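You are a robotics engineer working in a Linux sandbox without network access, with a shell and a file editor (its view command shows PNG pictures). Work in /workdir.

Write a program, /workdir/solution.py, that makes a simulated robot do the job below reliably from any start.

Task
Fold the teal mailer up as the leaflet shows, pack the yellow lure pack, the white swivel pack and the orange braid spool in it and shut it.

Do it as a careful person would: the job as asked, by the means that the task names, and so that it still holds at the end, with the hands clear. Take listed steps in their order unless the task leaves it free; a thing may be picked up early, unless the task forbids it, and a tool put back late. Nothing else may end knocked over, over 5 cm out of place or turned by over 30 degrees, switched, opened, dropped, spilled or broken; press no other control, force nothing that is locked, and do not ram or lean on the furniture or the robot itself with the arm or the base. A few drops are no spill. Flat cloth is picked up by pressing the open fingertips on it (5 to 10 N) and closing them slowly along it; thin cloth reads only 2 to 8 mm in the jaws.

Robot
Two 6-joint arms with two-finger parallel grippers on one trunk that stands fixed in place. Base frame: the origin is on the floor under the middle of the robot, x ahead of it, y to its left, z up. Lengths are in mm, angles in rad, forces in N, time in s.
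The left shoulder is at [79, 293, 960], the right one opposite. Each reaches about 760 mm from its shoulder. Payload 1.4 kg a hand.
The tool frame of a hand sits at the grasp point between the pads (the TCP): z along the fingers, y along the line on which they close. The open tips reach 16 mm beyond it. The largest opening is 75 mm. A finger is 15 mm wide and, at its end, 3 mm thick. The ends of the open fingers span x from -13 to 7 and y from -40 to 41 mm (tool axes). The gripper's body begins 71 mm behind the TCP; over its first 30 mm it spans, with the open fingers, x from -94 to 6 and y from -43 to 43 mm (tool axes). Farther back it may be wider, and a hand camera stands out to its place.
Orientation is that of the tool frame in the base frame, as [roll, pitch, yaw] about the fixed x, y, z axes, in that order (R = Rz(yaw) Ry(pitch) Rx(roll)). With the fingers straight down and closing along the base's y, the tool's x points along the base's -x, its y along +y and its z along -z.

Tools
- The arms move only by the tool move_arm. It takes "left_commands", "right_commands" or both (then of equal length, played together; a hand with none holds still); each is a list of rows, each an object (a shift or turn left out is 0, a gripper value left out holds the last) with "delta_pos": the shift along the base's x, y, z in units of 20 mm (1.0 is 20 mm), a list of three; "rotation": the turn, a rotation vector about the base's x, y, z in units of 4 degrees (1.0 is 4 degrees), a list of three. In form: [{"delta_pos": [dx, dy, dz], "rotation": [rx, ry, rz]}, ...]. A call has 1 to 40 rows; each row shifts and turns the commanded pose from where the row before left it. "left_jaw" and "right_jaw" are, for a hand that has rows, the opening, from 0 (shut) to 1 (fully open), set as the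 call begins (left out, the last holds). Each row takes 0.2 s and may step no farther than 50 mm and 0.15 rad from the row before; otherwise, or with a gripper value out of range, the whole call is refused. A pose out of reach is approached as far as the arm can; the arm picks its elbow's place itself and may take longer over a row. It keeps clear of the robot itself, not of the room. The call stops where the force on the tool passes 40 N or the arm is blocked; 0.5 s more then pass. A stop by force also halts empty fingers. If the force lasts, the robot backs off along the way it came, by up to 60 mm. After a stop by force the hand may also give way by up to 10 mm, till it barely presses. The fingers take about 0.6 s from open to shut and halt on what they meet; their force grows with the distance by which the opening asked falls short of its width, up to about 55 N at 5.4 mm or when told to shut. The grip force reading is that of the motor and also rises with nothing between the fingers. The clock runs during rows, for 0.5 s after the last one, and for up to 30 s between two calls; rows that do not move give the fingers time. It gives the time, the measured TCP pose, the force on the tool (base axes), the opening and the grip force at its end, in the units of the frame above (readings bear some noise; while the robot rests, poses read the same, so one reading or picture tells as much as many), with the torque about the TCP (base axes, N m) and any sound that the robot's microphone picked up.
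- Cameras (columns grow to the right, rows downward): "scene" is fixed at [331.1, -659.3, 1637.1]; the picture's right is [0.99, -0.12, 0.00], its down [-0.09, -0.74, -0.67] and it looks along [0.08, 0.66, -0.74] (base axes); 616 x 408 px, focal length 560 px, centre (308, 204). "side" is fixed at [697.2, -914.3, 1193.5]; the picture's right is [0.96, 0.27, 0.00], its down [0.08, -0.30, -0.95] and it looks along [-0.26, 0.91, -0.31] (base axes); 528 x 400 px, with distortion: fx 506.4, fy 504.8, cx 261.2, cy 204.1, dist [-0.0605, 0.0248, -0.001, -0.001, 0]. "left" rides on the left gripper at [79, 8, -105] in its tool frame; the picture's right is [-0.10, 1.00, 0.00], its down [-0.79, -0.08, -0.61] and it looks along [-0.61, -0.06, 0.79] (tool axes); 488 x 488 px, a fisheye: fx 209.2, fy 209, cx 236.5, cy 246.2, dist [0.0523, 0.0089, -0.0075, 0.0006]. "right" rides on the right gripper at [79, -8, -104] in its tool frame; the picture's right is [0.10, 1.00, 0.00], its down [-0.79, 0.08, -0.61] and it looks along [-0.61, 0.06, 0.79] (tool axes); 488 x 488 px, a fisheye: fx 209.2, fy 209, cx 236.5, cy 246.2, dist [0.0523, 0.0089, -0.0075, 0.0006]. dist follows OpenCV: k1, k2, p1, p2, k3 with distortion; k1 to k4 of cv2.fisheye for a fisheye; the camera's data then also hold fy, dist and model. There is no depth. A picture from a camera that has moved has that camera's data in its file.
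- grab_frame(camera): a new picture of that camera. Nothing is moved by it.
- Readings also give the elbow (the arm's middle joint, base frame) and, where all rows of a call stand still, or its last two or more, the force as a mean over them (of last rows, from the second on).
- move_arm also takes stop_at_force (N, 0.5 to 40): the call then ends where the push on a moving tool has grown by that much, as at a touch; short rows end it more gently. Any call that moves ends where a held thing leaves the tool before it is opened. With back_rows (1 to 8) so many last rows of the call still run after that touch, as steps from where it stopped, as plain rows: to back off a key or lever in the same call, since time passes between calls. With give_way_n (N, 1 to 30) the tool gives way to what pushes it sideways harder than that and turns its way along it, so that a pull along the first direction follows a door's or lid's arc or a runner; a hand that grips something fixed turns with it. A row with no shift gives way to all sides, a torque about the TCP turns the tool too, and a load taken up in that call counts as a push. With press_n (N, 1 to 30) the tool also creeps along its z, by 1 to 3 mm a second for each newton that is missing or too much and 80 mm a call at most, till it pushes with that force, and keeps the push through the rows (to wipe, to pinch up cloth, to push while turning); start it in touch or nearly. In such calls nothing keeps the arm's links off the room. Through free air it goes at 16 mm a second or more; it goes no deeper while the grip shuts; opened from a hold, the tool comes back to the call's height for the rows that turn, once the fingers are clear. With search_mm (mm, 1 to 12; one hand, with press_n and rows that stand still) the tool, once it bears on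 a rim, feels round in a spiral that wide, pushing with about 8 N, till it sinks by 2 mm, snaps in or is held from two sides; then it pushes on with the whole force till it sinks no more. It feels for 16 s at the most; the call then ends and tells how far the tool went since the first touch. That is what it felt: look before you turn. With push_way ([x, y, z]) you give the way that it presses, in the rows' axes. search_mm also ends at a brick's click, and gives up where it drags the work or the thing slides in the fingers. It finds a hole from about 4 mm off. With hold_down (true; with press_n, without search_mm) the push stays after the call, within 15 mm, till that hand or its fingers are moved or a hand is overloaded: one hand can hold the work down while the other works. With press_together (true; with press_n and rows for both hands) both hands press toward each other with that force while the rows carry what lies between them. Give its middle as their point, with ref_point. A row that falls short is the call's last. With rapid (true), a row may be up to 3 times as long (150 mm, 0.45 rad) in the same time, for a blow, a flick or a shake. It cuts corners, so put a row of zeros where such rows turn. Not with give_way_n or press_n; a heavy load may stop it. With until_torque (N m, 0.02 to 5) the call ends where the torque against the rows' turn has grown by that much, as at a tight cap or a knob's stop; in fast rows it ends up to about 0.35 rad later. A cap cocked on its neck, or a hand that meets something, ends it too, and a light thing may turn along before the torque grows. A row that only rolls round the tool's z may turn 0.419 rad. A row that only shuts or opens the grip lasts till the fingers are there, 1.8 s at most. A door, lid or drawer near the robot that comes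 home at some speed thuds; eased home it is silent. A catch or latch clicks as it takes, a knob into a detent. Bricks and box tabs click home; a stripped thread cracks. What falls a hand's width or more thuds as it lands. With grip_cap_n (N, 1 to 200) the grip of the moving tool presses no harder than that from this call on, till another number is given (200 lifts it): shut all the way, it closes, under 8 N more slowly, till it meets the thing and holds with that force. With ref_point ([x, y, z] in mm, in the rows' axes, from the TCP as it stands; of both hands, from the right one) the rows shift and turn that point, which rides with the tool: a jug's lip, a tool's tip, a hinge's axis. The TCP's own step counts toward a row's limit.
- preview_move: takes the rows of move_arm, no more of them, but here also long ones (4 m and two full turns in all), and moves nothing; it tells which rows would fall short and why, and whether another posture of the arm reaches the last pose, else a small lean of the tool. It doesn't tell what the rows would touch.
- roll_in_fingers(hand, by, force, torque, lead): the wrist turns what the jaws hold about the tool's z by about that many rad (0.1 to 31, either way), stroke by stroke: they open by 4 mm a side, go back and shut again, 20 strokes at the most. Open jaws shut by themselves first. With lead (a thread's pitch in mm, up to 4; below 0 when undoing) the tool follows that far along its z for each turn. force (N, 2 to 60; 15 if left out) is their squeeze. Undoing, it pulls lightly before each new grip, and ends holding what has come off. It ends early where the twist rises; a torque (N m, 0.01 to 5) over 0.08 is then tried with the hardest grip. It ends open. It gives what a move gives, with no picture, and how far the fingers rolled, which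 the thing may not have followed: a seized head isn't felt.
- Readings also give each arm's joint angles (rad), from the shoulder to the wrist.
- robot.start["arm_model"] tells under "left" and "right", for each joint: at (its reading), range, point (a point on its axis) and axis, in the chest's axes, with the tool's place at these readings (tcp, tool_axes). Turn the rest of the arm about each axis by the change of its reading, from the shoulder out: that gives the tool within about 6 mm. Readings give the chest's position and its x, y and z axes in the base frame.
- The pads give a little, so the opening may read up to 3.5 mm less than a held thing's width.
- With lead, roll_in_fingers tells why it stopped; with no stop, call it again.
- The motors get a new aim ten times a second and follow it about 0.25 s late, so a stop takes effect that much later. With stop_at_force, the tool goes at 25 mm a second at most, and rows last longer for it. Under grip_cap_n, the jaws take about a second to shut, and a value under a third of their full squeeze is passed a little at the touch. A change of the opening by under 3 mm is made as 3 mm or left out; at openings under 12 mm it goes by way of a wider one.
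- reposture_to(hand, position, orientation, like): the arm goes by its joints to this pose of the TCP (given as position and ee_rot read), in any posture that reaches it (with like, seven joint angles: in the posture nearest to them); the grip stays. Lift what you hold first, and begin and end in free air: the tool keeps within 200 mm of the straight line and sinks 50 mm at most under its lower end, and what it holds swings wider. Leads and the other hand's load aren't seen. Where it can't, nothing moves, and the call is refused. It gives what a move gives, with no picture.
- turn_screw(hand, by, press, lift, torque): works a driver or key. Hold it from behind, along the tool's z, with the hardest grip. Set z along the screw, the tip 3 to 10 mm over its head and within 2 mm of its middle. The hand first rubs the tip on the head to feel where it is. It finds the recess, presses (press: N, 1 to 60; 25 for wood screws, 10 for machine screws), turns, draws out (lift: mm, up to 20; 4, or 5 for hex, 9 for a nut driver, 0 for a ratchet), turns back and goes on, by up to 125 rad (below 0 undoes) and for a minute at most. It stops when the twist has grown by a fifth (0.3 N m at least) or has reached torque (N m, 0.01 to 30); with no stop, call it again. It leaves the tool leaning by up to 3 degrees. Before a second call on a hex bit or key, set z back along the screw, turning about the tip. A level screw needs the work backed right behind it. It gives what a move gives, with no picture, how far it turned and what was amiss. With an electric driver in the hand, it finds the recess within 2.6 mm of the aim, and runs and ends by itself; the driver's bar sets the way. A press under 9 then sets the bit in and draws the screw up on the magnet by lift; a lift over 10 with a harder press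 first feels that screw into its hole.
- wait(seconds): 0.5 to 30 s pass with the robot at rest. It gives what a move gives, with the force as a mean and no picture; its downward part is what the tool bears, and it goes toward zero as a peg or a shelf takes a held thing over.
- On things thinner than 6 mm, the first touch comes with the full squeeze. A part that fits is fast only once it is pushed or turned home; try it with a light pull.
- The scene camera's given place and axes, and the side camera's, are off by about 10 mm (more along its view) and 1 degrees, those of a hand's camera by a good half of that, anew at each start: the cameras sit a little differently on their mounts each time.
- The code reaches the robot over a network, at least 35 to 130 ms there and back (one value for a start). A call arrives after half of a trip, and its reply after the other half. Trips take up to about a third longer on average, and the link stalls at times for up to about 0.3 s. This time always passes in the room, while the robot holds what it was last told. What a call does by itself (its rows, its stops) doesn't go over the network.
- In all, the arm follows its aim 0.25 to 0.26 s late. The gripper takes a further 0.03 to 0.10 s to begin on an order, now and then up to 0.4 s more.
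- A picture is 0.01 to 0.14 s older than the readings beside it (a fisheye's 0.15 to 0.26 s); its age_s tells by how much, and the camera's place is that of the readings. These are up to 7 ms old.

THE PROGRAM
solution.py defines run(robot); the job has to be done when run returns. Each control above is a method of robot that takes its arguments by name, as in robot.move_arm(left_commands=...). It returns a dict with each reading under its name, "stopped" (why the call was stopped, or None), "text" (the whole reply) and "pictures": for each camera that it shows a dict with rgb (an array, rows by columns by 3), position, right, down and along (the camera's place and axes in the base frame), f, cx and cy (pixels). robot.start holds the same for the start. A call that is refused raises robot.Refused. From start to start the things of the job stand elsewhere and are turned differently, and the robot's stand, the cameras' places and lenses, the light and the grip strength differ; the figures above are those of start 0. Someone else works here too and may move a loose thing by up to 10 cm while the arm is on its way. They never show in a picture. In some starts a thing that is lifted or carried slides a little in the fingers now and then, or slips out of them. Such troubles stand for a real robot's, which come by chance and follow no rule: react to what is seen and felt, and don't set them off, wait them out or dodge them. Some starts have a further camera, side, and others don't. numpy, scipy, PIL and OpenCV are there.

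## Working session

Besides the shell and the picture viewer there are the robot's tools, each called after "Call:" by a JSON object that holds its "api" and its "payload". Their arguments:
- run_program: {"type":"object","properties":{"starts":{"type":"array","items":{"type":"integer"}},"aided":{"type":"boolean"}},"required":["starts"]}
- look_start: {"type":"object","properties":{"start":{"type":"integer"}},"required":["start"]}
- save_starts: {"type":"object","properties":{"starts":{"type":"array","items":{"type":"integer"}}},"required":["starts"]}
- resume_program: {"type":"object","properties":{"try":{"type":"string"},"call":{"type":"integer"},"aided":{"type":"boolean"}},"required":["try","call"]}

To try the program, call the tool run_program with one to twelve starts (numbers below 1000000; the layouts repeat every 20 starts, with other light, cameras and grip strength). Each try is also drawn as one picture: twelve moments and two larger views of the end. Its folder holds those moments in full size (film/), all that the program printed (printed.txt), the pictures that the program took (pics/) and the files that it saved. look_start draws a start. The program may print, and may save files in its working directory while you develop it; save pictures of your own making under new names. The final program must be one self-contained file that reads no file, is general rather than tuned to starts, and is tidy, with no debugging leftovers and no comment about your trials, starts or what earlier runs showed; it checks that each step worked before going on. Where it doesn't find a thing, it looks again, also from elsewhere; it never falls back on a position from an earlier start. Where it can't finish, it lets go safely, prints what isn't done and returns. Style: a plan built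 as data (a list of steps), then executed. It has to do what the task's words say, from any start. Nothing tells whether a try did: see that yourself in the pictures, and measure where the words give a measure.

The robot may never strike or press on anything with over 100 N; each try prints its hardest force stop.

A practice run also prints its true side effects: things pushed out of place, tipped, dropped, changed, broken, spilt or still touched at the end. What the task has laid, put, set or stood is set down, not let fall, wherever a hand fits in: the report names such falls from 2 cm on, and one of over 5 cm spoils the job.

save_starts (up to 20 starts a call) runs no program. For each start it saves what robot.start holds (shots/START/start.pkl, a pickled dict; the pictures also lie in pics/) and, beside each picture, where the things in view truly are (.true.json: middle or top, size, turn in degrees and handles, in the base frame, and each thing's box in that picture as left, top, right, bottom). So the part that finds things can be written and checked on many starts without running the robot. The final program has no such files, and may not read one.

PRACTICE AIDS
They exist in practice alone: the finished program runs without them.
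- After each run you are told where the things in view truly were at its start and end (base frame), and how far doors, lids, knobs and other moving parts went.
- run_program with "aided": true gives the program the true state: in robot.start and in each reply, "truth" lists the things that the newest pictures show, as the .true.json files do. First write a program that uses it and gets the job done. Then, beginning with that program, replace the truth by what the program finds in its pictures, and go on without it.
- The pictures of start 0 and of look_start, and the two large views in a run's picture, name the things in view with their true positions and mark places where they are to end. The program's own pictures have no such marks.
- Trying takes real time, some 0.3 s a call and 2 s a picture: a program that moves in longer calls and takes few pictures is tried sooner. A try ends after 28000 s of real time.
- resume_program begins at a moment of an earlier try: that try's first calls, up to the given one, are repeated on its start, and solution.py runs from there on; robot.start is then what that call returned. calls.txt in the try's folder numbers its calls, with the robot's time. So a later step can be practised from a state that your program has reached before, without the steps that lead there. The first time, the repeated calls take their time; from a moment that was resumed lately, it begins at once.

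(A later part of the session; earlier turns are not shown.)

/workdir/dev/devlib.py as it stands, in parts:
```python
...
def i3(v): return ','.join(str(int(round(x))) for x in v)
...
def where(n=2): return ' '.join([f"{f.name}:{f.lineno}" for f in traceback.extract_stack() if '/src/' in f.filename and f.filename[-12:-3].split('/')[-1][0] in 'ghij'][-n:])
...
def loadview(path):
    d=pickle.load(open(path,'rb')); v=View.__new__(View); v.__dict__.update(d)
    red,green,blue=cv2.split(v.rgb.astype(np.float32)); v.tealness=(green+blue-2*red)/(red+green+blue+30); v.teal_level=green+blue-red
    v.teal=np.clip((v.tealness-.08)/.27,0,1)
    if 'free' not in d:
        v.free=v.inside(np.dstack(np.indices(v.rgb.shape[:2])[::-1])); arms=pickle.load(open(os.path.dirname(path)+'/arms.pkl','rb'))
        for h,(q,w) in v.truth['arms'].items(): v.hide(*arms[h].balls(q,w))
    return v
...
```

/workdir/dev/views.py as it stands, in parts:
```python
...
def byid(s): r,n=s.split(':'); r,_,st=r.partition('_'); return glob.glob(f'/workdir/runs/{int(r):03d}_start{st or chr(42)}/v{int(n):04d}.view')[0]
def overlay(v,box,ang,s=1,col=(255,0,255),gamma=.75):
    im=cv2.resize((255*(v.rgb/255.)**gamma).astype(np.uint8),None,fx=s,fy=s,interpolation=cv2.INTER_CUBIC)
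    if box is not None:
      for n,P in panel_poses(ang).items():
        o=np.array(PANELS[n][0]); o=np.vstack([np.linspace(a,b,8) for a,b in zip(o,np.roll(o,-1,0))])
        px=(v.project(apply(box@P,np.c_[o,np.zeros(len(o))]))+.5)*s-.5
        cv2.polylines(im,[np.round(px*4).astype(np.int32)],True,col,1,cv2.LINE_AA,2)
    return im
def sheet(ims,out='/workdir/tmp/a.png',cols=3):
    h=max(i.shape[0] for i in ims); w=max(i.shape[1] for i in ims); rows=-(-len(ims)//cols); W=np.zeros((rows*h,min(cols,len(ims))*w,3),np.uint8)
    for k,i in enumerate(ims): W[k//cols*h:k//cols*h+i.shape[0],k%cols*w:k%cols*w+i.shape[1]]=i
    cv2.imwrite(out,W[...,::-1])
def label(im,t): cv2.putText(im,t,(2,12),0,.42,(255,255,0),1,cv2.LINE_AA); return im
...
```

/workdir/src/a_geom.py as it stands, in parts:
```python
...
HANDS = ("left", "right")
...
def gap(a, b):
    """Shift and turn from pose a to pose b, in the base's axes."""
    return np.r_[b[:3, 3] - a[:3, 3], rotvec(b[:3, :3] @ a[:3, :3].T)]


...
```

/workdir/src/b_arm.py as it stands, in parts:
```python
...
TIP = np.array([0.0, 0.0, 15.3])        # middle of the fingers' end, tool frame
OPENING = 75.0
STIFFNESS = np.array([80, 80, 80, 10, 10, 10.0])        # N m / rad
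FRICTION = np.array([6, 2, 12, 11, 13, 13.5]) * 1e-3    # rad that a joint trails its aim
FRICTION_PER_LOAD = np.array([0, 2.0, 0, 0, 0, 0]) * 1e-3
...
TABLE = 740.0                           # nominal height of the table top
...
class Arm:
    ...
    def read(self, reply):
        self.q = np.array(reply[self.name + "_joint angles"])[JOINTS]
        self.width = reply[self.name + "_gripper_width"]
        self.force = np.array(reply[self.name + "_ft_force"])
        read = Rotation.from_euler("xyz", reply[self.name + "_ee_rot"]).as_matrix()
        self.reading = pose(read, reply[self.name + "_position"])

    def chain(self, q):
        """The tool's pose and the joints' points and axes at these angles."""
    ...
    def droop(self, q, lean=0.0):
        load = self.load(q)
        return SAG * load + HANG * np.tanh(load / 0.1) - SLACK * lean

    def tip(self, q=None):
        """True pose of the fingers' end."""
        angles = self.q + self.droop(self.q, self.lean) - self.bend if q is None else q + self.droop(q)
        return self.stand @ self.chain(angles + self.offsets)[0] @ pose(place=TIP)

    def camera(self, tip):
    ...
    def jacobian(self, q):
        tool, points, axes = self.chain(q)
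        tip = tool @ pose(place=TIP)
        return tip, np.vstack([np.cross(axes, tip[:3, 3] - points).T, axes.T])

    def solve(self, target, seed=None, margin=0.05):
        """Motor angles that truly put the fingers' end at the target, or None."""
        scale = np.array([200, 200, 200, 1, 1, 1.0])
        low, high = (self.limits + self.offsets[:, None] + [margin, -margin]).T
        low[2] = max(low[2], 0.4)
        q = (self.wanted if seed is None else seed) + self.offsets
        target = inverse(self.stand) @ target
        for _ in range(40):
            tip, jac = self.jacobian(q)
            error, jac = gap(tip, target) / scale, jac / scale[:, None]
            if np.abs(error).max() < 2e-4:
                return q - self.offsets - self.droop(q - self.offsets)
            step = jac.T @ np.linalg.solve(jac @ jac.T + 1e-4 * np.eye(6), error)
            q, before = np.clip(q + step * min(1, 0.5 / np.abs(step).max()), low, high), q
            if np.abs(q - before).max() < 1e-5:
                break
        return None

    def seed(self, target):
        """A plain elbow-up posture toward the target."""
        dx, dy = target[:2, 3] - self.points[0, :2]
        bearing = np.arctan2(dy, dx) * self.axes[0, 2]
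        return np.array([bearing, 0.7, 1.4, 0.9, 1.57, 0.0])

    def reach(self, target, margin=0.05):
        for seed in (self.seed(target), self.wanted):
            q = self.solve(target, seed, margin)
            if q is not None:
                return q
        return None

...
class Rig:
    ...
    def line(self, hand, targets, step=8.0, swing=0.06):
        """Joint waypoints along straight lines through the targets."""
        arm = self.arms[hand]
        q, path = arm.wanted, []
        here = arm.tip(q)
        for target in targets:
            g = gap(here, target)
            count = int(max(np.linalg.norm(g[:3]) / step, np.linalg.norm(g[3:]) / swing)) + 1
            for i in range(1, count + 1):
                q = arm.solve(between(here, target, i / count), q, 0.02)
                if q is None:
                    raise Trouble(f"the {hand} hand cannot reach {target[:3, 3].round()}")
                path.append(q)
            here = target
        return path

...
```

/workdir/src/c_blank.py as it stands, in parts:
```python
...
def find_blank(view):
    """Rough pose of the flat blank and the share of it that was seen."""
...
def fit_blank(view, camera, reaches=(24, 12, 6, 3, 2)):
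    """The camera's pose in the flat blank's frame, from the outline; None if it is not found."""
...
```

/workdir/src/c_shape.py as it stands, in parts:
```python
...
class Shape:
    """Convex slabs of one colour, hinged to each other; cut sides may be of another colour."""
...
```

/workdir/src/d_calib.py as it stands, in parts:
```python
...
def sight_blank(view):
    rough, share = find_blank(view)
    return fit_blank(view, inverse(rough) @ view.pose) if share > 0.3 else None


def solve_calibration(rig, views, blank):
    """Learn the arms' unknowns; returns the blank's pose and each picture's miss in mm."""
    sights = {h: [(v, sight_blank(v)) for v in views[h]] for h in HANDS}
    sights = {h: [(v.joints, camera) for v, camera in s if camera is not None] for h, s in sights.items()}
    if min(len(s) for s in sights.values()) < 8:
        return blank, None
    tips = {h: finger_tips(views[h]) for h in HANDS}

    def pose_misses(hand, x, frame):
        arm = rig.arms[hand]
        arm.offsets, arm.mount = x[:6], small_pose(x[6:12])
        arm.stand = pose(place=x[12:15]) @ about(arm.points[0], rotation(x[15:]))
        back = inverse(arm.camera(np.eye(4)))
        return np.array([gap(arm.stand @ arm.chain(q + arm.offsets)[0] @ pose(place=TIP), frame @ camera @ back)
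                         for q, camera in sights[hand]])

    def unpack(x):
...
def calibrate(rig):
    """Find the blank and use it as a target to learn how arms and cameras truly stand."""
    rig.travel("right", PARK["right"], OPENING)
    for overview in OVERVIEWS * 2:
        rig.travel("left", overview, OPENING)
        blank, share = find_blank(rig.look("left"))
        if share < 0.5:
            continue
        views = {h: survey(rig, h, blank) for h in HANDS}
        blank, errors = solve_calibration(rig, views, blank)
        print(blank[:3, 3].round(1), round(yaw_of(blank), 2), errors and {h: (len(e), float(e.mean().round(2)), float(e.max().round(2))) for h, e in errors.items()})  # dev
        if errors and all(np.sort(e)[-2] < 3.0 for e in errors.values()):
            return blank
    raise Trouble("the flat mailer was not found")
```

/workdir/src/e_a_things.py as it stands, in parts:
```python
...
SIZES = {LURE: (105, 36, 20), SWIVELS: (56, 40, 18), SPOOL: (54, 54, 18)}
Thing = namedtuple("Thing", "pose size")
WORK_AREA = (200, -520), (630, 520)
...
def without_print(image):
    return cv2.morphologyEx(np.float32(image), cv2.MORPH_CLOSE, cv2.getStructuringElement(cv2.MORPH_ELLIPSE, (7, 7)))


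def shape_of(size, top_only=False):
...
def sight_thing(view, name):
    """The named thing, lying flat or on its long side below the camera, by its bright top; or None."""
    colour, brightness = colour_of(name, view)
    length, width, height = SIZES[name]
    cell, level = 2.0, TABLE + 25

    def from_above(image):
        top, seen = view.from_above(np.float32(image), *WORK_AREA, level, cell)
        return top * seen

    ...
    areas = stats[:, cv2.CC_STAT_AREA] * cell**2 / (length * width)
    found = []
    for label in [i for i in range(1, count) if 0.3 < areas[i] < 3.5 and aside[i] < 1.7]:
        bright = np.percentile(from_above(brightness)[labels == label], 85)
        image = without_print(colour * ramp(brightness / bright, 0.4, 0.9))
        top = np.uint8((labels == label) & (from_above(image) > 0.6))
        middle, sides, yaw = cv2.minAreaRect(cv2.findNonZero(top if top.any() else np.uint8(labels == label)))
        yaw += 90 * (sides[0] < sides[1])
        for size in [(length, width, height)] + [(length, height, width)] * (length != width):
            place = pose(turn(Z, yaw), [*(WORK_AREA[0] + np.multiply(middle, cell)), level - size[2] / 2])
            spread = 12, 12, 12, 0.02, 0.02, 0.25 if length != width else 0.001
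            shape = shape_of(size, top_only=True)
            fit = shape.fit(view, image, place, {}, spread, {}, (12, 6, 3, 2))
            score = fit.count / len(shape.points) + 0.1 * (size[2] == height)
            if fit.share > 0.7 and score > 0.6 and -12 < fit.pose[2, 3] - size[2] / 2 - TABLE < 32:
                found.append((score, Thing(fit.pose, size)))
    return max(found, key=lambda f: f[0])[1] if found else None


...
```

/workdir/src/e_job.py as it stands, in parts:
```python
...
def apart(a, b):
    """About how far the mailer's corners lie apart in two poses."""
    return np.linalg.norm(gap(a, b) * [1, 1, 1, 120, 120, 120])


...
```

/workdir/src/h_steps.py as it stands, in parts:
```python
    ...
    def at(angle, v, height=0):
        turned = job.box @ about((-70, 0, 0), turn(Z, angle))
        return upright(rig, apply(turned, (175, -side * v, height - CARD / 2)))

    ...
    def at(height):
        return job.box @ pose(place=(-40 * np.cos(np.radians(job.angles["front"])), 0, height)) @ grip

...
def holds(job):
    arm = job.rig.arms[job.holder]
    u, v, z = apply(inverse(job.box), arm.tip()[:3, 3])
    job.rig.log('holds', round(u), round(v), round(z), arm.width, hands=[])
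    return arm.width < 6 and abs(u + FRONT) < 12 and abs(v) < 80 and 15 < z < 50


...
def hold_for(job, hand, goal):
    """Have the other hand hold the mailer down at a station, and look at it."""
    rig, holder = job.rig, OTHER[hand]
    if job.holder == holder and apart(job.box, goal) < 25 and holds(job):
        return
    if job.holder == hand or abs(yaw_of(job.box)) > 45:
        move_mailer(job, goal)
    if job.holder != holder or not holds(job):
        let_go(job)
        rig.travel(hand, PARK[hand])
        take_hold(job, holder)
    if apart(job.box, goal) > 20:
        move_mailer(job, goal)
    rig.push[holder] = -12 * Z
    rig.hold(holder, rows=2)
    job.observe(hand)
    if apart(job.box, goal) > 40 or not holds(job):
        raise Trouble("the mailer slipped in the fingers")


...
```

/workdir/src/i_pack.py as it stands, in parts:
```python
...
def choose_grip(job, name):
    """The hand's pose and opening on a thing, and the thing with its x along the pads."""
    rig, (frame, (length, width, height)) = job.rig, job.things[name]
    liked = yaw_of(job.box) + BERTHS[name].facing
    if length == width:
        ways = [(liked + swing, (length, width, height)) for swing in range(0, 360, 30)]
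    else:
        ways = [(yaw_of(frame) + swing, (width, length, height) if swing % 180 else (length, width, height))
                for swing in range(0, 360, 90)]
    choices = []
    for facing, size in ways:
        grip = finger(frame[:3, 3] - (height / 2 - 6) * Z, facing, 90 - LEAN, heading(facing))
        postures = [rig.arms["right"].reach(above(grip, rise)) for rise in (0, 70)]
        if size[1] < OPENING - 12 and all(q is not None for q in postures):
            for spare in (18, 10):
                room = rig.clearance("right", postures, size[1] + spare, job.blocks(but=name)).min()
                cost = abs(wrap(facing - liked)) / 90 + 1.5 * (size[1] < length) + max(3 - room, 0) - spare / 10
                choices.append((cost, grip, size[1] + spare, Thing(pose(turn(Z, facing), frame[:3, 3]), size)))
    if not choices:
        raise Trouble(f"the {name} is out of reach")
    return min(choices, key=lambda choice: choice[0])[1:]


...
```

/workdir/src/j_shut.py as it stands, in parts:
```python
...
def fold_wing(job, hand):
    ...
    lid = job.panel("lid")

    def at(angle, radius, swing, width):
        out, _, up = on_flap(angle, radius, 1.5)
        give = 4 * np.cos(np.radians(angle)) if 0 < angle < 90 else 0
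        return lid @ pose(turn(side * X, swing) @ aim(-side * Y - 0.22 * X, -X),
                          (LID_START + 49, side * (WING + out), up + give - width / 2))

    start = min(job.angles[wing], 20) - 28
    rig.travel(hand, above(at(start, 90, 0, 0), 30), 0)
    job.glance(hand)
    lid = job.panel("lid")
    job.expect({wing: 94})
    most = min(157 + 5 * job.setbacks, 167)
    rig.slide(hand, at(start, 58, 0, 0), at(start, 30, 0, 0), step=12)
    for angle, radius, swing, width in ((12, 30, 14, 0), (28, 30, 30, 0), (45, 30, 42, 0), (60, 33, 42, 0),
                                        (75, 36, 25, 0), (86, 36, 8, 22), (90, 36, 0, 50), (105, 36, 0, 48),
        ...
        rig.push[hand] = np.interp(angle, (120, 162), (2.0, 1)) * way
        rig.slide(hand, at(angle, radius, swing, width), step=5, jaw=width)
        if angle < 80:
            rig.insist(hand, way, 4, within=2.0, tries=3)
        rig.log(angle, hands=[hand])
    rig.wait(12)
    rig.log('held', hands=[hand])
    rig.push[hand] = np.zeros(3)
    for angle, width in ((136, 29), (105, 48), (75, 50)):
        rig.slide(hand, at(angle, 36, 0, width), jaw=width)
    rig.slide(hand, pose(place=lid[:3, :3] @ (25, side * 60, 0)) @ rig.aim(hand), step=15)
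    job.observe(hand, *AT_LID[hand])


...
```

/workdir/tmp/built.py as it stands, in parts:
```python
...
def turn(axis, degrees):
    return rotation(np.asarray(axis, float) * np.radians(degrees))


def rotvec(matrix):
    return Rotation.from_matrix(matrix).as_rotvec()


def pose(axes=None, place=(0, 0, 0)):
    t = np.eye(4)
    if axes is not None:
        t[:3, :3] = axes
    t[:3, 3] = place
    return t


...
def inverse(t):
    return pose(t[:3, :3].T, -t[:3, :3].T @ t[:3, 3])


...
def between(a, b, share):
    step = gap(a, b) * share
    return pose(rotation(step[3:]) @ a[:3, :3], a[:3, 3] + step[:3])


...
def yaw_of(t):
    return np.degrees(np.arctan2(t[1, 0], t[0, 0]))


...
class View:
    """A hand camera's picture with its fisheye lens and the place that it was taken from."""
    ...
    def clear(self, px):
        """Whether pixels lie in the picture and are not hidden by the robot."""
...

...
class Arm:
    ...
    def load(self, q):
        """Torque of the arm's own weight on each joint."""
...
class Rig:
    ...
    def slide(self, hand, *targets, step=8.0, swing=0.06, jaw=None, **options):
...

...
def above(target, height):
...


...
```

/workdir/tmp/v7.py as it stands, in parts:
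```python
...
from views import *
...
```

View /workdir/tmp/a.png

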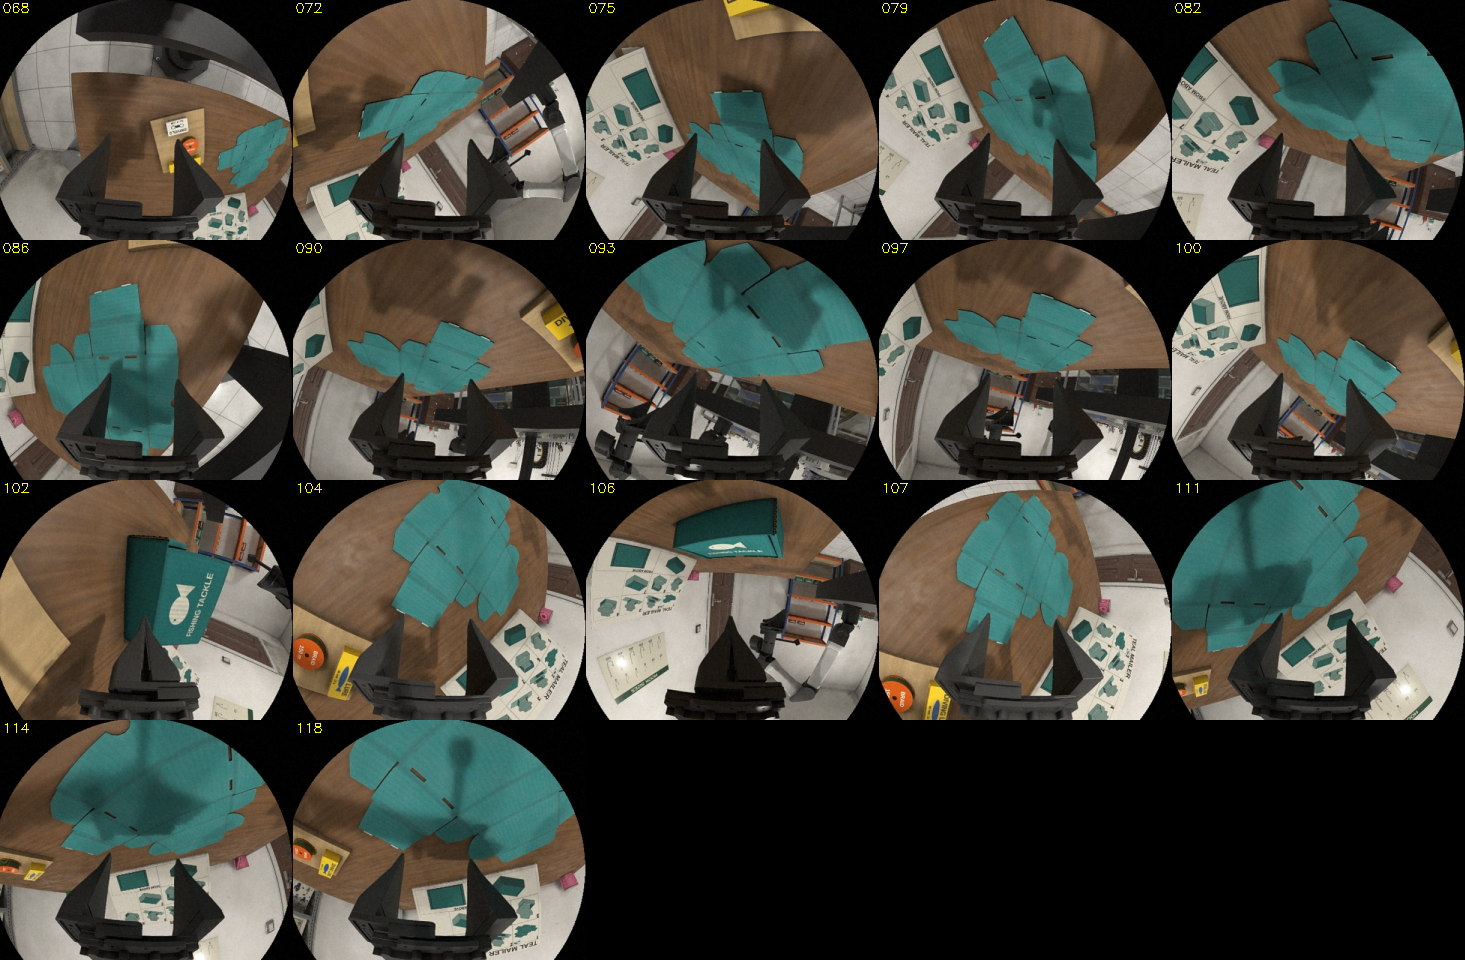

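```bash
cd /workdir; cat > tmp/c1.py <<'E'
import sys,json; sys.path.insert(0,'/workdir/dev')
from views import *
import c_blank
run=sys.argv[1]; hand=sys.argv[2]
fs=sorted(glob.glob(f'/workdir/runs/{run}/pics/*_{hand}.png'),key=lambda f:int(f.split('/')[-1].split('_')[0]))[2:19]
ims=[]
for f in fs:
    d=json.load(open(f[:-3]+'json')); d['rgb']=cv2.imread(f)[...,::-1]; v=View(d); rough,share=find_blank(v)
    cam=fit_blank(v,inverse(rough)@v.pose) if rough is not None else None
    print(f.split('/')[-1][:3],f'{share:.2f}',i3(rough[:3,3]),f'{yaw_of(rough):.0f}',None if cam is None else (i3((v.pose@inverse(cam))[:3,3]),i3(np.degrees(rotvec((v.pose@inverse(cam))[:3,:3])))))
    if cam is None: ims.append(label(overlay(v,rough,{})[:400],f.split('/')[-1]))
if ims: sheet(ims[:6])
E
python tmp/c1.py 066_start1 right
```

```text
072 0.87 380,225,741 28 ('377,212,760', '1,-3,24')
075 0.84 600,480,741 -164 None
079 0.86 630,435,741 -176 None
082 0.86 565,350,741 156 None
086 0.80 370,225,741 24 ('363,228,765', '5,-4,24')
090 0.97 385,225,741 24 ('388,216,748', '0,-4,24')
093 0.88 345,265,741 24 ('375,215,757', '2,-4,24')
097 0.97 375,225,741 24 ('381,211,751', '0,-4,24')
100 0.82 530,355,741 160 None
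104 0.88 400,220,741 20 ('388,214,755', '1,-4,23')
107 0.92 390,220,741 24 ('386,211,759', '1,-4,23')
111 0.85 500,305,741 -124 None
114 0.88 660,390,741 -176 None
118 0.76 575,335,741 40 None
121 0.93 395,225,741 24 ('391,224,756', '2,-5,24')
125 0.85 380,230,741 24 ('380,221,753', '2,-4,24')
131 0.75 455,285,741 24 ('407,215,756', '1,-5,23')
```

```bash
cd /workdir; python - <<'E'
p='src/d_calib.py'; s=open(p).read()
s=s.replace('''def solve_calibration(rig, views, blank):
    """Learn the arms' unknowns; returns the blank's pose and each picture's miss in mm."""
    sights = {h: [(v, sight_blank(v)) for v in views[h]] for h in HANDS}
    sights = {h: [(v.joints, camera) for v, camera in s if camera is not None] for h, s in sights.items()}
    if min(len(s) for s in sights.values()) < 8:
        return blank, None
''','''def solve_calibration(rig, views, cameras, blank):
    """Learn the arms' unknowns; returns the blank's pose and each picture's miss in mm."""
    sights = {h: [(v.joints, cameras[v]) for v in views[h] if cameras[v] is not None] for h in HANDS}
    if min(len(s) for s in sights.values()) < 4:
        return blank, None
''')
s=s.replace('''        return np.array([gap(arm.stand @ arm.chain(q + arm.offsets)[0] @ pose(place=TIP), frame @ camera @ back)
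                         for q, camera in sights[hand]])
''','''        return np.array([gap(arm.tip_at(q), frame @ camera @ back) for q, camera in sights[hand]])
''')
s=s.replace('''        blank, errors = solve_calibration(rig, views, blank)
''','''        cameras = {view: sight_blank(view) for h in HANDS for view in views[h]}
        blank, _ = solve_calibration(rig, views, cameras, blank)
        cameras = {view: fit_blank(view, inverse(blank) @ arm.camera(arm.tip_at(view.joints)))
                   for h, arm in rig.arms.items() for view in views[h]}
        blank, errors = solve_calibration(rig, views, cameras, blank)
''')
s=s.replace("all(np.sort(e)[-2] < 3.0 for e in errors.values())","all((e < 3.0).sum() >= 10 for e in errors.values())")
open(p,'w').write(s)
p='src/b_arm.py'; s=open(p).read()
s=s.replace('''    def tip(self, q=None):
        """True pose of the fingers' end."""
        angles = self.q + self.droop(self.q, self.lean) - self.bend if q is None else q + self.droop(q)
        return self.stand @ self.chain(angles + self.offsets)[0] @ pose(place=TIP)
''','''    def tip_at(self, angles):
        return self.stand @ self.chain(angles + self.offsets)[0] @ pose(place=TIP)

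    def tip(self, q=None):
        """True pose of the fingers' end, now or with the motors at these angles."""
        return self.tip_at(self.q + self.droop(self.q, self.lean) - self.bend if q is None else q + self.droop(q))
''')
a=s.index("    def solve(self, target"); b=s.index("    def seed(self")
s=s[:a]+'''    def solve(self, target, seed=None, margin=0.05, give=0.002):
        """Motor angles that truly put the fingers' end at the target, or None; at a joint's
        limit, the hand may be turned by `give` rad."""
        scale = np.array([200, 200, 200, 10, 10, 10.0])
        low, high = (self.limits + self.offsets[:, None] + [margin, -margin]).T
        low[2] = max(low[2], 0.4)
        q = np.clip((self.wanted if seed is None else seed) + self.offsets, low, high)
        target = inverse(self.stand) @ target

        def newton(jac, error):
            return np.linalg.solve(jac.T @ jac + 1e-5 * np.eye(6), jac.T @ error)

        for _ in range(40):
            tip, jac = self.jacobian(q)
            error, jac = gap(tip, target), jac / scale[:, None]
            step = newton(jac, error / scale)
            step = newton(jac * np.where(step < 0, q > low, q < high), error / scale)
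            if np.abs(step).max() < 1e-4:
                break
            q = np.clip(q + step * min(1, 0.5 / np.abs(step).max()), low, high)
        if np.linalg.norm(error[:3]) > 1 or np.linalg.norm(error[3:]) > give:
            return None
        return q - self.offsets - self.droop(q - self.offsets)

'''+s[b:]
s=s.replace('''    def reach(self, target, margin=0.05):
        for seed in (self.seed(target), self.wanted):
            q = self.solve(target, seed, margin)
''','''    def reach(self, target, give=GIVE):
        for seed in (self.seed(target), self.wanted):
            q = self.solve(target, seed, 0.05, give)
''')
s=s.replace("q = arm.solve(between(here, target, i / count), q, 0.02)","q = arm.solve(between(here, target, i / count), q, 0.03, GIVE)")
s=s.replace("OPENING = 75.0\n","OPENING = 75.0\nGIVE = 0.15                             # rad that a hand may be turned to reach a place\n")
open(p,'w').write(s)
p='src/i_pack.py'; s=open(p).read()
s=s.replace('''reach(above(grip, rise)) for''','''reach(above(grip, rise), 0.01) for''')
open(p,'w').write(s)
E
git -C /workdir init -q 2>/dev/null; cat > tmp/k1.py <<'E'
import sys,time; sys.path.insert(0,'/workdir/dev')
from devlib import *
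run='/workdir/runs/066_start2'; arms=pickle.load(open(run+'/arms.pkl','rb')); f=open(run+'/paths.pkl','rb'); n=bad=0; t0=time.time(); worst=0
while True:
    try: r=pickle.load(f)
    except EOFError: break
    for h,p in r['paths'].items():
        A=arms[h]; A.wanted=p[0]; t=A.tip(p[-1]); q=A.solve(t,A.seed(t)); n+=1
        if q is None or np.abs(q-p[-1]).max()>.01: bad+=1; print(r['n'],r['where'],None if q is None else (q-p[-1]).round(2))
        else: worst=max(worst,np.abs(gap(A.tip(q),t)[:3]).max())
print(n,bad,worst,(time.time()-t0)/n)
E
python tmp/k1.py | tail; python tmp/v7.py 66_0:678/w 66_0:681/w 66_0:687/w 66_0:699/w; grep -E "whi" runs/066_start0/log.txt | cut -c1-150
```

```text
752 0 0.14909091132591357 0.0016057399359155208
. 110 look_for whi  e -8,1,4 0 inbox 49,-371,23 true 48,-370,20 tilt 0 (56, 40, 18) box 350,191 -4 
== pack the white swivel pack
. 678 look_for whi pick_up:36 e -8,1,3 1 inbox -55,-292,25 true -54,-290,20 tilt 0 (56, 40, 18) box 421,110 1 
. 681 look_for whi pick_up:44 MISSED box 421,110 1 
. 684 look_for whi pick_up:45 e -9,2,2 1 inbox -56,-291,24 true -54,-290,20 tilt 0 (56, 40, 18) box 421,110 1 
. 687 look_for whi pick_up:44 MISSED box 421,110 1 
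. 690 look_for whi pick_up:45 e -9,1,3 1 inbox -56,-292,25 true -54,-290,20 tilt 0 (56, 40, 18) box 421,110 1 
. 693 look_for whi pick_up:44 MISSED box 421,110 1 
. 696 look_for whi pick_up:45 e -9,2,2 1 inbox -56,-291,24 true -54,-290,20 tilt 0 (56, 40, 18) box 421,110 1 
. 699 look_for whi pick_up:44 MISSED box 421,110 1 
. 702 look_for whi pick_up:45 e -9,2,2 1 inbox -56,-291,24 true -54,-290,20 tilt 0 (56, 40, 18) box 421,110 1 
. 713 white swivel pack 21.0 r -62,-289,18 m 1,-1,0 w55 f 1,0,0 box 421,110 1 
. 742 look_for whi pack:179 e -11,5,0 1 inbox -16,-35,12 true -15,-35,10 tilt 0 (56, 40, 18) box 420,108 2 
. 742 extent white swivel pack -37,-63,3 4,-7,21 box 420,108 2 
. 742 extent white swivel pack -37,-63,3 4,-7,21 box 420,108 2 
. 742 extent white swivel pack -37,-63,3 4,-7,21 box 420,108 2 
. 789 look_for whi pack:179 e -10,4,0 1 inbox -16,-35,11 true -15,-35,10 tilt 0 (56, 40, 18) box 420,109 2 
. 789 extent white swivel pack -36,-64,2 4,-7,20 box 420,109 2 
. 789 extent white swivel pack -36,-64,2 4,-7,20 box 420,109 2 
```

View /workdir/tmp/a.png

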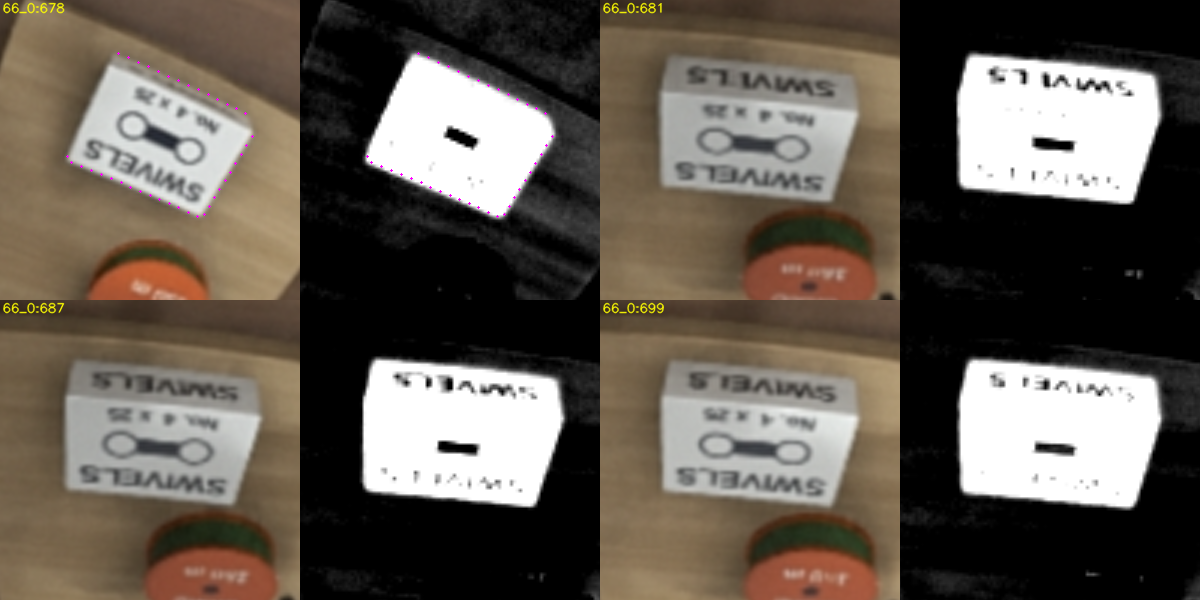

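```bash
cd /workdir; python - <<'E'
p='src/e_a_things.py'; s=open(p).read()
a=s.index("        for size in [(length, width, height)]"); b=s.index("    return max(found")
s=s[:a]+'''        ways = [((length, width, height), True, 0.1)]
        if length != width:
            ways += [((length, height, width), True, 0.0), ((length, width, height), False, -0.1)]
        for size, top_only, bonus in ways:
            place = pose(turn(Z, yaw), [*(WORK_AREA[0] + np.multiply(middle, cell)), level - size[2] / 2])
            spread = 12, 12, 12, 0.02, 0.02, 0.25 if length != width else 0.001
            shape = shape_of(size, top_only)
            fit = shape.fit(view, image if top_only else without_print(colour), place, {}, spread, {})
            score = 2 * fit.count / len(shape.points) + bonus
            if fit.share > 0.7 and score > 0.6 and -12 < fit.pose[2, 3] - size[2] / 2 - TABLE < 32:
                found.append((score, Thing(fit.pose, size)))
'''+s[b:]
open(p,'w').write(s)
E
cat > tmp/v9.py <<'E'
import sys,time; sys.path.insert(0,'/workdir/dev')
from views import *
import c_shape
res=[]
of=Shape.fit
def fit(s,*a,**k):
    r=of(s,*a,**k); res.append(f"{r.share:.2f}/{r.count/len(s.points):.2f}/z{r.pose[2,3]-TABLE:.0f}"); return r
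Shape.fit=fit
for a in sys.argv[1:]:
    a,k=a.split('/'); n=[n for n in SIZES if n[0]==k][0]; v=loadview(byid(a)); res.clear(); th=sight_thing(v,n); print(a,res,th and (th.size,i3(th.pose[:3,3]-v.truth['all'][n]['centre'])))
E
python tmp/v9.py 66_0:678/w 66_0:681/w 66_0:687/w 66_0:699/w 66_0:742/w 66_0:789/w 66_0:789/y 66_0:789/o; cat tmp/v6.py
```

```text
66_0:678 ['1.00/1.00/z24', '0.61/0.61/z11', '1.00/0.41/z27'] ((56, 40, 18), '-8,1,3')
66_0:681 ['0.58/0.58/z21', '0.61/0.61/z11', '1.00/0.50/z23'] ((56, 40, 18), '-11,2,2')
66_0:687 ['0.60/0.60/z22', '0.61/0.61/z11', '1.00/0.50/z24'] ((56, 40, 18), '-10,2,3')
66_0:699 ['0.58/0.58/z22', '0.61/0.61/z11', '1.00/0.50/z24'] ((56, 40, 18), '-10,2,3')
66_0:742 ['0.31/0.31/z13', '0.31/0.31/z7', '0.16/0.08/z11', '1.00/1.00/z12', '0.61/0.61/z4', '1.00/0.50/z11', '0.47/0.47/z21', '0.53/0.53/z5', '0.50/0.26/z29'] ((56, 40, 18), '-11,5,0')
66_0:789 ['1.00/1.00/z12', '0.61/0.61/z4', '1.00/0.50/z10', '0.46/0.46/z21', '0.50/0.50/z4', '0.50/0.26/z30'] ((56, 40, 18), '-10,4,0')
66_0:789 ['1.00/1.00/z10', '0.58/0.58/z2', '0.99/0.49/z7'] ((105, 36, 20), '-11,4,-3')
66_0:789 ['1.00/1.00/z7'] ((54, 54, 18), '-9,3,-5')
import sys,time; sys.path.insert(0,'/workdir/dev')
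from views import *
for f in allviews(map(int,sys.argv[1:])):
    v=loadview(f); t=v.truth; out=[]
    for n in SIZES:
        m=t['all'].get(n)
        if m is None: continue
        px=v.project(m['centre']); vis=v.clear(px) and np.linalg.norm(np.subtract(m['centre'],v.pose[:3,3]))<330
        s=sight_thing(v,n)
        if s is None:
            if vis: out.append(n[:3]+' MISS')
            continue
        e=s.pose[:3,3]-m['centre']; out.append(f"{n[:3]} {i3(e)} {wrap(2*(yaw_of(s.pose)-m['yaw']))/2 if n!=SPOOL else 0:.0f}"+(' SIDE' if s.size!=SIZES[n] else '')+('' if vis else '*'))
    if out: print(tag(f),' | '.join(out))
```

```bash
cd /workdir; python - <<'E'
p='src/e_a_things.py'; s=open(p).read()
s=s.replace("score = 2 * fit.count / len(shape.points) + bonus","score = fit.count / len(shape.points) * (1 if top_only else 2) + bonus")
s=s.replace('by its bright top; or None','by its bright top or its outline; or None')
open(p,'w').write(s)
p='src/j_shut.py'; s=open(p).read()
s=s.replace('''    for angle, width in ((136, 29), (105, 48), (75, 50)):
        rig.slide(hand, at(angle, 36, 0, width), jaw=width)
    rig.slide(hand, pose(place=lid[:3, :3] @ (25, side * 60, 0)) @ rig.aim(hand), step=15)
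''','''    rig.slide(hand, at(140, 30, 0, 26), jaw=26)
    rig.slide(hand, at(90, 20, 0, 26), at(35, 35, 0, 26))
    rig.slide(hand, pose(place=lid[:3, :3] @ (25, side * 40, 0)) @ rig.aim(hand), step=15)
''')
s=s.replace("start = min(job.angles[wing], 20) - 28","start = min(job.angles[wing], 5) - 28")
open(p,'w').write(s)
p='src/h_steps.py'; s=open(p).read()
s=s.replace('''    rig, holder = job.rig, OTHER[hand]
    if job.holder == holder and apart(job.box, goal) < 25 and holds(job):''','''    rig, holder, near = job.rig, OTHER[hand], 10 if job.setbacks else 22
    if job.holder == holder and apart(job.box, goal) < near and holds(job):''')
s=s.replace('''    if apart(job.box, goal) > 20:
        move_mailer''','''    if apart(job.box, goal) > near:
        move_mailer''')
open(p,'w').write(s)
E
for s in 0 1 2 4; do echo $s; cut -c1-140 runs/066_start$s/log.txt | awk '/roll the right/{f=1} /pack the yel/{f=0} f' | grep -E " (nudge|down|14|shut|drag|open|rim) "; done; for s in 1 2 4; do cut -c1-140 runs/066_start$s/log.txt | tail -9; done
```

```text
0
. 466 nudge r 50,-84,23 m -2,-4,-13 w0 f 6,3,-2 box 430,234 -1 b=93
. 494 down r -13,-66,15 m -2,3,-5 w54 f -2,-4,1 box 427,237 0 rr=91 ri=38
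. 504 14 r -15,-88,12 m -1,-4,-7 w14 f 2,4,-1 box 427,237 0 rr=75 ri=104
. 505 shut 3.1 r -15,-87,13 m -1,-3,-5 w9 f 2,4,1 box 427,237 0 
. 506 drag 3.9 r -15,-87,7 m -1,-1,-3 w9 f 1,1,6 box 427,237 0 b=88 rr=81 ri=99
. 508 open r -15,-87,7 m -1,-1,-2 w30 f 1,1,0 box 427,237 0 
. 523 rim r -14,-84,62 m -3,3,-3 w0 f -2,-2,20 box 427,237 0 rr=91 ri=90
. 574 down l -15,70,14 m -7,-4,-5 w54 f -2,1,3 box 433,119 -2 lr=99 li=28
. 588 14 l -16,89,14 m -6,2,-4 w14 f 2,-1,-1 box 434,120 -2 lr=69 li=109
. 589 shut 4.4 l -16,91,14 m -6,3,-4 w9 f 1,0,0 box 434,120 -2 
. 590 drag 4.8 l -15,90,8 m -5,1,-1 w9 f -1,0,8 box 434,120 -2 lr=81 li=100
. 592 open l -15,90,8 m -5,0,-2 w30 f 0,0,1 box 434,120 -2 
. 603 rim l -13,88,59 m -3,-2,-5 w0 f 0,-2,19 box 434,120 -2 lr=91 li=90
1
. 497 nudge r 62,-92,21 m -2,-3,-13 w0 f 6,4,-2 box 421,240 0 b=93
. 525 down r -1,-73,13 m -2,4,-7 w54 f -3,-4,2 box 420,245 2 rr=94 ri=33
. 533 14 r -3,-94,12 m -1,-3,-6 w14 f 2,4,-1 box 420,244 2 rr=70 ri=108
. 534 shut 5.3 r -3,-95,12 m -1,-4,-6 w9 f 1,1,1 box 420,244 2 ri=110
. 535 drag 4.9 r -5,-93,9 m -3,0,0 w9 f 1,1,7 box 420,244 2 rr=79 ri=101
. 537 open r -3,-96,10 m -1,-3,1 w30 f 0,-1,0 box 420,244 2 
. 552 rim r -7,-89,59 m -6,6,-7 w0 f 1,2,18 box 420,244 2 b=88 rr=94 ri=87
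. 600 down l -1,62,16 m -3,-4,-3 w54 f -1,0,2 box 419,129 0 lr=99 li=28
. 612 14 l -2,83,15 m -4,2,-4 w13 f 1,-1,-2 box 419,128 0 lr=79 li=100
. 613 shut 2.1 l -2,84,15 m -4,3,-3 w10 f 1,-1,0 box 419,129 0 
. 614 drag 58.0 l -3,85,8 m -6,2,-1 w8 f -2,0,11 box 419,129 0 lr=82 li=99
. 616 open l -1,84,7 m -4,1,-2 w30 f -1,0,2 box 419,129 0 
. 630 rim l -3,87,60 m -5,3,-3 w0 f -2,0,23 box 419,129 0 lr=85 li=94
2
. 456 nudge r 66,-91,21 m -1,-3,-14 w0 f 5,2,-2 box 417,245 0 b=93
. 480 down r 6,-75,10 m 1,4,-9 w54 f -1,-2,0 box 417,252 2 rr=98 ri=31
. 488 14 r 3,-96,10 m 0,-2,-8 w14 f 3,4,-1 box 417,252 2 rr=70 ri=107
. 489 shut 3.1 r 3,-96,11 m 0,-3,-7 w9 f 2,3,0 box 417,252 2 ri=109
. 490 drag 3.6 r 3,-96,9 m 0,1,1 w9 f 3,4,5 box 417,252 2 b=88 rr=80 ri=100
. 492 open r 5,-96,9 m 1,0,1 w30 f 1,3,-1 box 417,252 2 
. 507 rim r -1,-93,61 m -2,2,-2 w0 f 0,-1,17 box 417,252 2 rr=91 ri=90
. 560 down l 3,61,15 m -3,-4,-4 w54 f -1,0,2 box 416,128 0 lr=99 li=28
. 572 14 l 1,82,15 m -4,2,-3 w14 f 3,0,-1 box 416,128 -1 lr=69 li=109
. 573 shut 4.3 l 1,83,14 m -4,3,-4 w9 f 3,-1,0 box 416,128 -1 
. 574 drag 5.9 l 2,83,8 m -3,0,-1 w9 f 0,-1,8 box 416,128 -1 lr=81 li=100
. 576 open l 0,83,7 m -5,0,-2 w30 f -1,0,1 box 416,128 -1 
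. 591 rim l 1,82,60 m -5,0,-4 w0 f -2,-1,23 box 416,128 -1 lr=95 li=86
4
. 461 nudge r 59,-90,23 m -1,-6,-13 w0 f 5,2,-2 box 421,238 -1 b=93
. 489 down r -1,-70,13 m 0,3,-6 w54 f -2,-2,1 box 419,244 0 rr=95 ri=32
. 497 14 r -4,-94,13 m -1,-5,-5 w14 f 3,5,-2 box 419,244 0 rr=77 ri=102
. 498 shut 28.9 r -4,-93,13 m -1,-5,-5 w9 f 1,2,-2 box 419,244 0 rr=80
. 499 drag 6.8 r -11,-92,5 m -7,-2,-3 w9 f 1,3,5 box 419,243 0 b=88 rr=82 ri=98
. 501 open r -6,-92,9 m -2,-2,1 w30 f -2,-1,-1 box 419,243 0 
. 516 rim r -4,-95,61 m -4,-2,-3 w0 f -1,-1,22 box 419,243 0 
. 569 down l -5,65,15 m -4,-3,-3 w54 f -1,0,2 box 424,129 -1 lr=99 li=28
. 579 14 l -5,85,15 m -3,2,-3 w14 f 1,1,-1 box 424,129 -1 lr=70 li=107
. 582 shut 56.5 l -5,87,15 m -3,4,-3 w8 f 1,1,-2 box 424,129 -1 lr=72
. 583 drag 55.6 l -6,86,14 m -4,1,6 w8 f -4,2,18 box 425,129 -1 
. 585 open l -5,87,15 m -3,1,6 w30 f 0,1,-1 box 425,129 -1 lr=76 li=103
. 600 rim l -7,87,61 m -7,0,-3 w0 f 1,-2,20 box 425,129 -1 lr=87 li=93
. 990 63 114 5,0,-2 l -17,-2,85 m 1,0,0 w40 f -4,0,2 r 60,0,44 m -3,2,1 w0 f 6,-1,1 box 432,91 -84 l=63
. 992 67 114 5,0,-2 l -19,-2,81 m 1,0,0 w40 f -4,-1,3 r 60,0,44 m -3,2,1 w0 f 6,-2,1 box 432,91 -84 b=91 l=66
. 993 69 l -20,-1,80 m 2,0,3 w40 f -5,-3,5 box 432,91 -84 l=63 t=115
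. 994 73 l -25,0,74 m 0,1,-1 w40 f -3,-3,4 box 432,91 -84 l=71 t=106
. 995 78 l -28,1,69 m 3,1,-3 w46 f -1,-3,3 box 432,92 -83 l=77 t=100
. 996 84 l -30,1,66 m 6,1,-2 w50 f -1,-2,3 box 432,92 -83 l=82 t=97
. 997 91 l -31,1,60 m 7,1,-3 w50 f 0,-2,2 box 432,92 -83 f=89 l=90 t=89
. 998 shut l -31,2,60 m 7,2,-3 w50 f 0,-2,3 box 432,92 -83 
. 1004 see r tuck_in:178   e 4,0,1 0,0,-2 l~92/91 box 432,92 -83 
. 960 63 114 5,0,-2 l -16,0,85 m 0,-1,0 w40 f -4,-3,2 r 62,6,45 m -3,3,2 w0 f 6,-3,2 box 421,89 -87 l=62
. 962 67 114 5,0,-2 l -18,0,79 m 0,-1,-1 w40 f -5,-1,1 r 62,6,45 m -3,3,2 w0 f 7,-3,2 box 421,89 -87 l=66
. 963 69 l -18,2,77 m 1,-1,1 w40 f -5,-3,5 box 421,89 -87 t=114
. 964 73 l -23,3,73 m 0,0,-2 w40 f -3,-3,4 box 421,89 -87 l=72 t=105
. 965 78 l -27,2,65 m 2,-1,-7 w46 f 0,-2,3 box 421,89 -87 l=80 t=98
. 966 84 l -29,2,63 m 6,0,-5 w50 f -1,-3,3 box 421,89 -87 l=84 t=95
. 967 91 l -30,3,58 m 8,0,-4 w50 f -1,-3,4 box 421,89 -87 l=91 t=88
. 968 shut l -29,3,59 m 9,0,-3 w50 f -2,-2,4 box 421,89 -87 
. 974 see r tuck_in:178   e 4,4,-1 0,0,-1 l~92/91 box 421,89 -87 
. 959 63 114 5,0,-2 l -19,-3,86 m 1,0,1 w40 f -3,-3,4 r 58,1,40 m -2,3,-4 w0 f 5,-1,1 box 427,83 -87 l=57
. 961 67 114 5,0,-2 l -21,-3,80 m 1,0,0 w40 f -2,0,4 r 58,1,40 m -2,3,-4 w0 f 6,-1,0 box 427,83 -87 l=61
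. 962 69 l -23,-1,78 m 1,0,2 w40 f -4,-1,4 box 427,83 -87 l=64
. 963 73 l -28,-1,72 m -1,1,-2 w40 f -2,-2,3 box 427,83 -87 l=72 t=104
. 964 78 l -32,-1,67 m 2,0,-4 w46 f 0,-3,3 box 427,83 -87 l=78 t=100
. 965 84 l -35,-1,64 m 5,0,-4 w51 f -1,-3,3 box 427,83 -87 l=83 t=96
. 966 91 l -35,-2,59 m 7,0,-3 w51 f -1,-2,3 box 427,83 -87 l=90 t=90
. 967 shut l -35,-1,58 m 7,0,-4 w51 f -1,-3,4 box 427,83 -87 
. 973 see r tuck_in:178   e -2,-1,-1 0,0,-1 l~92/91 rr~91/82 ri~88/97 box 427,83 -87 
```

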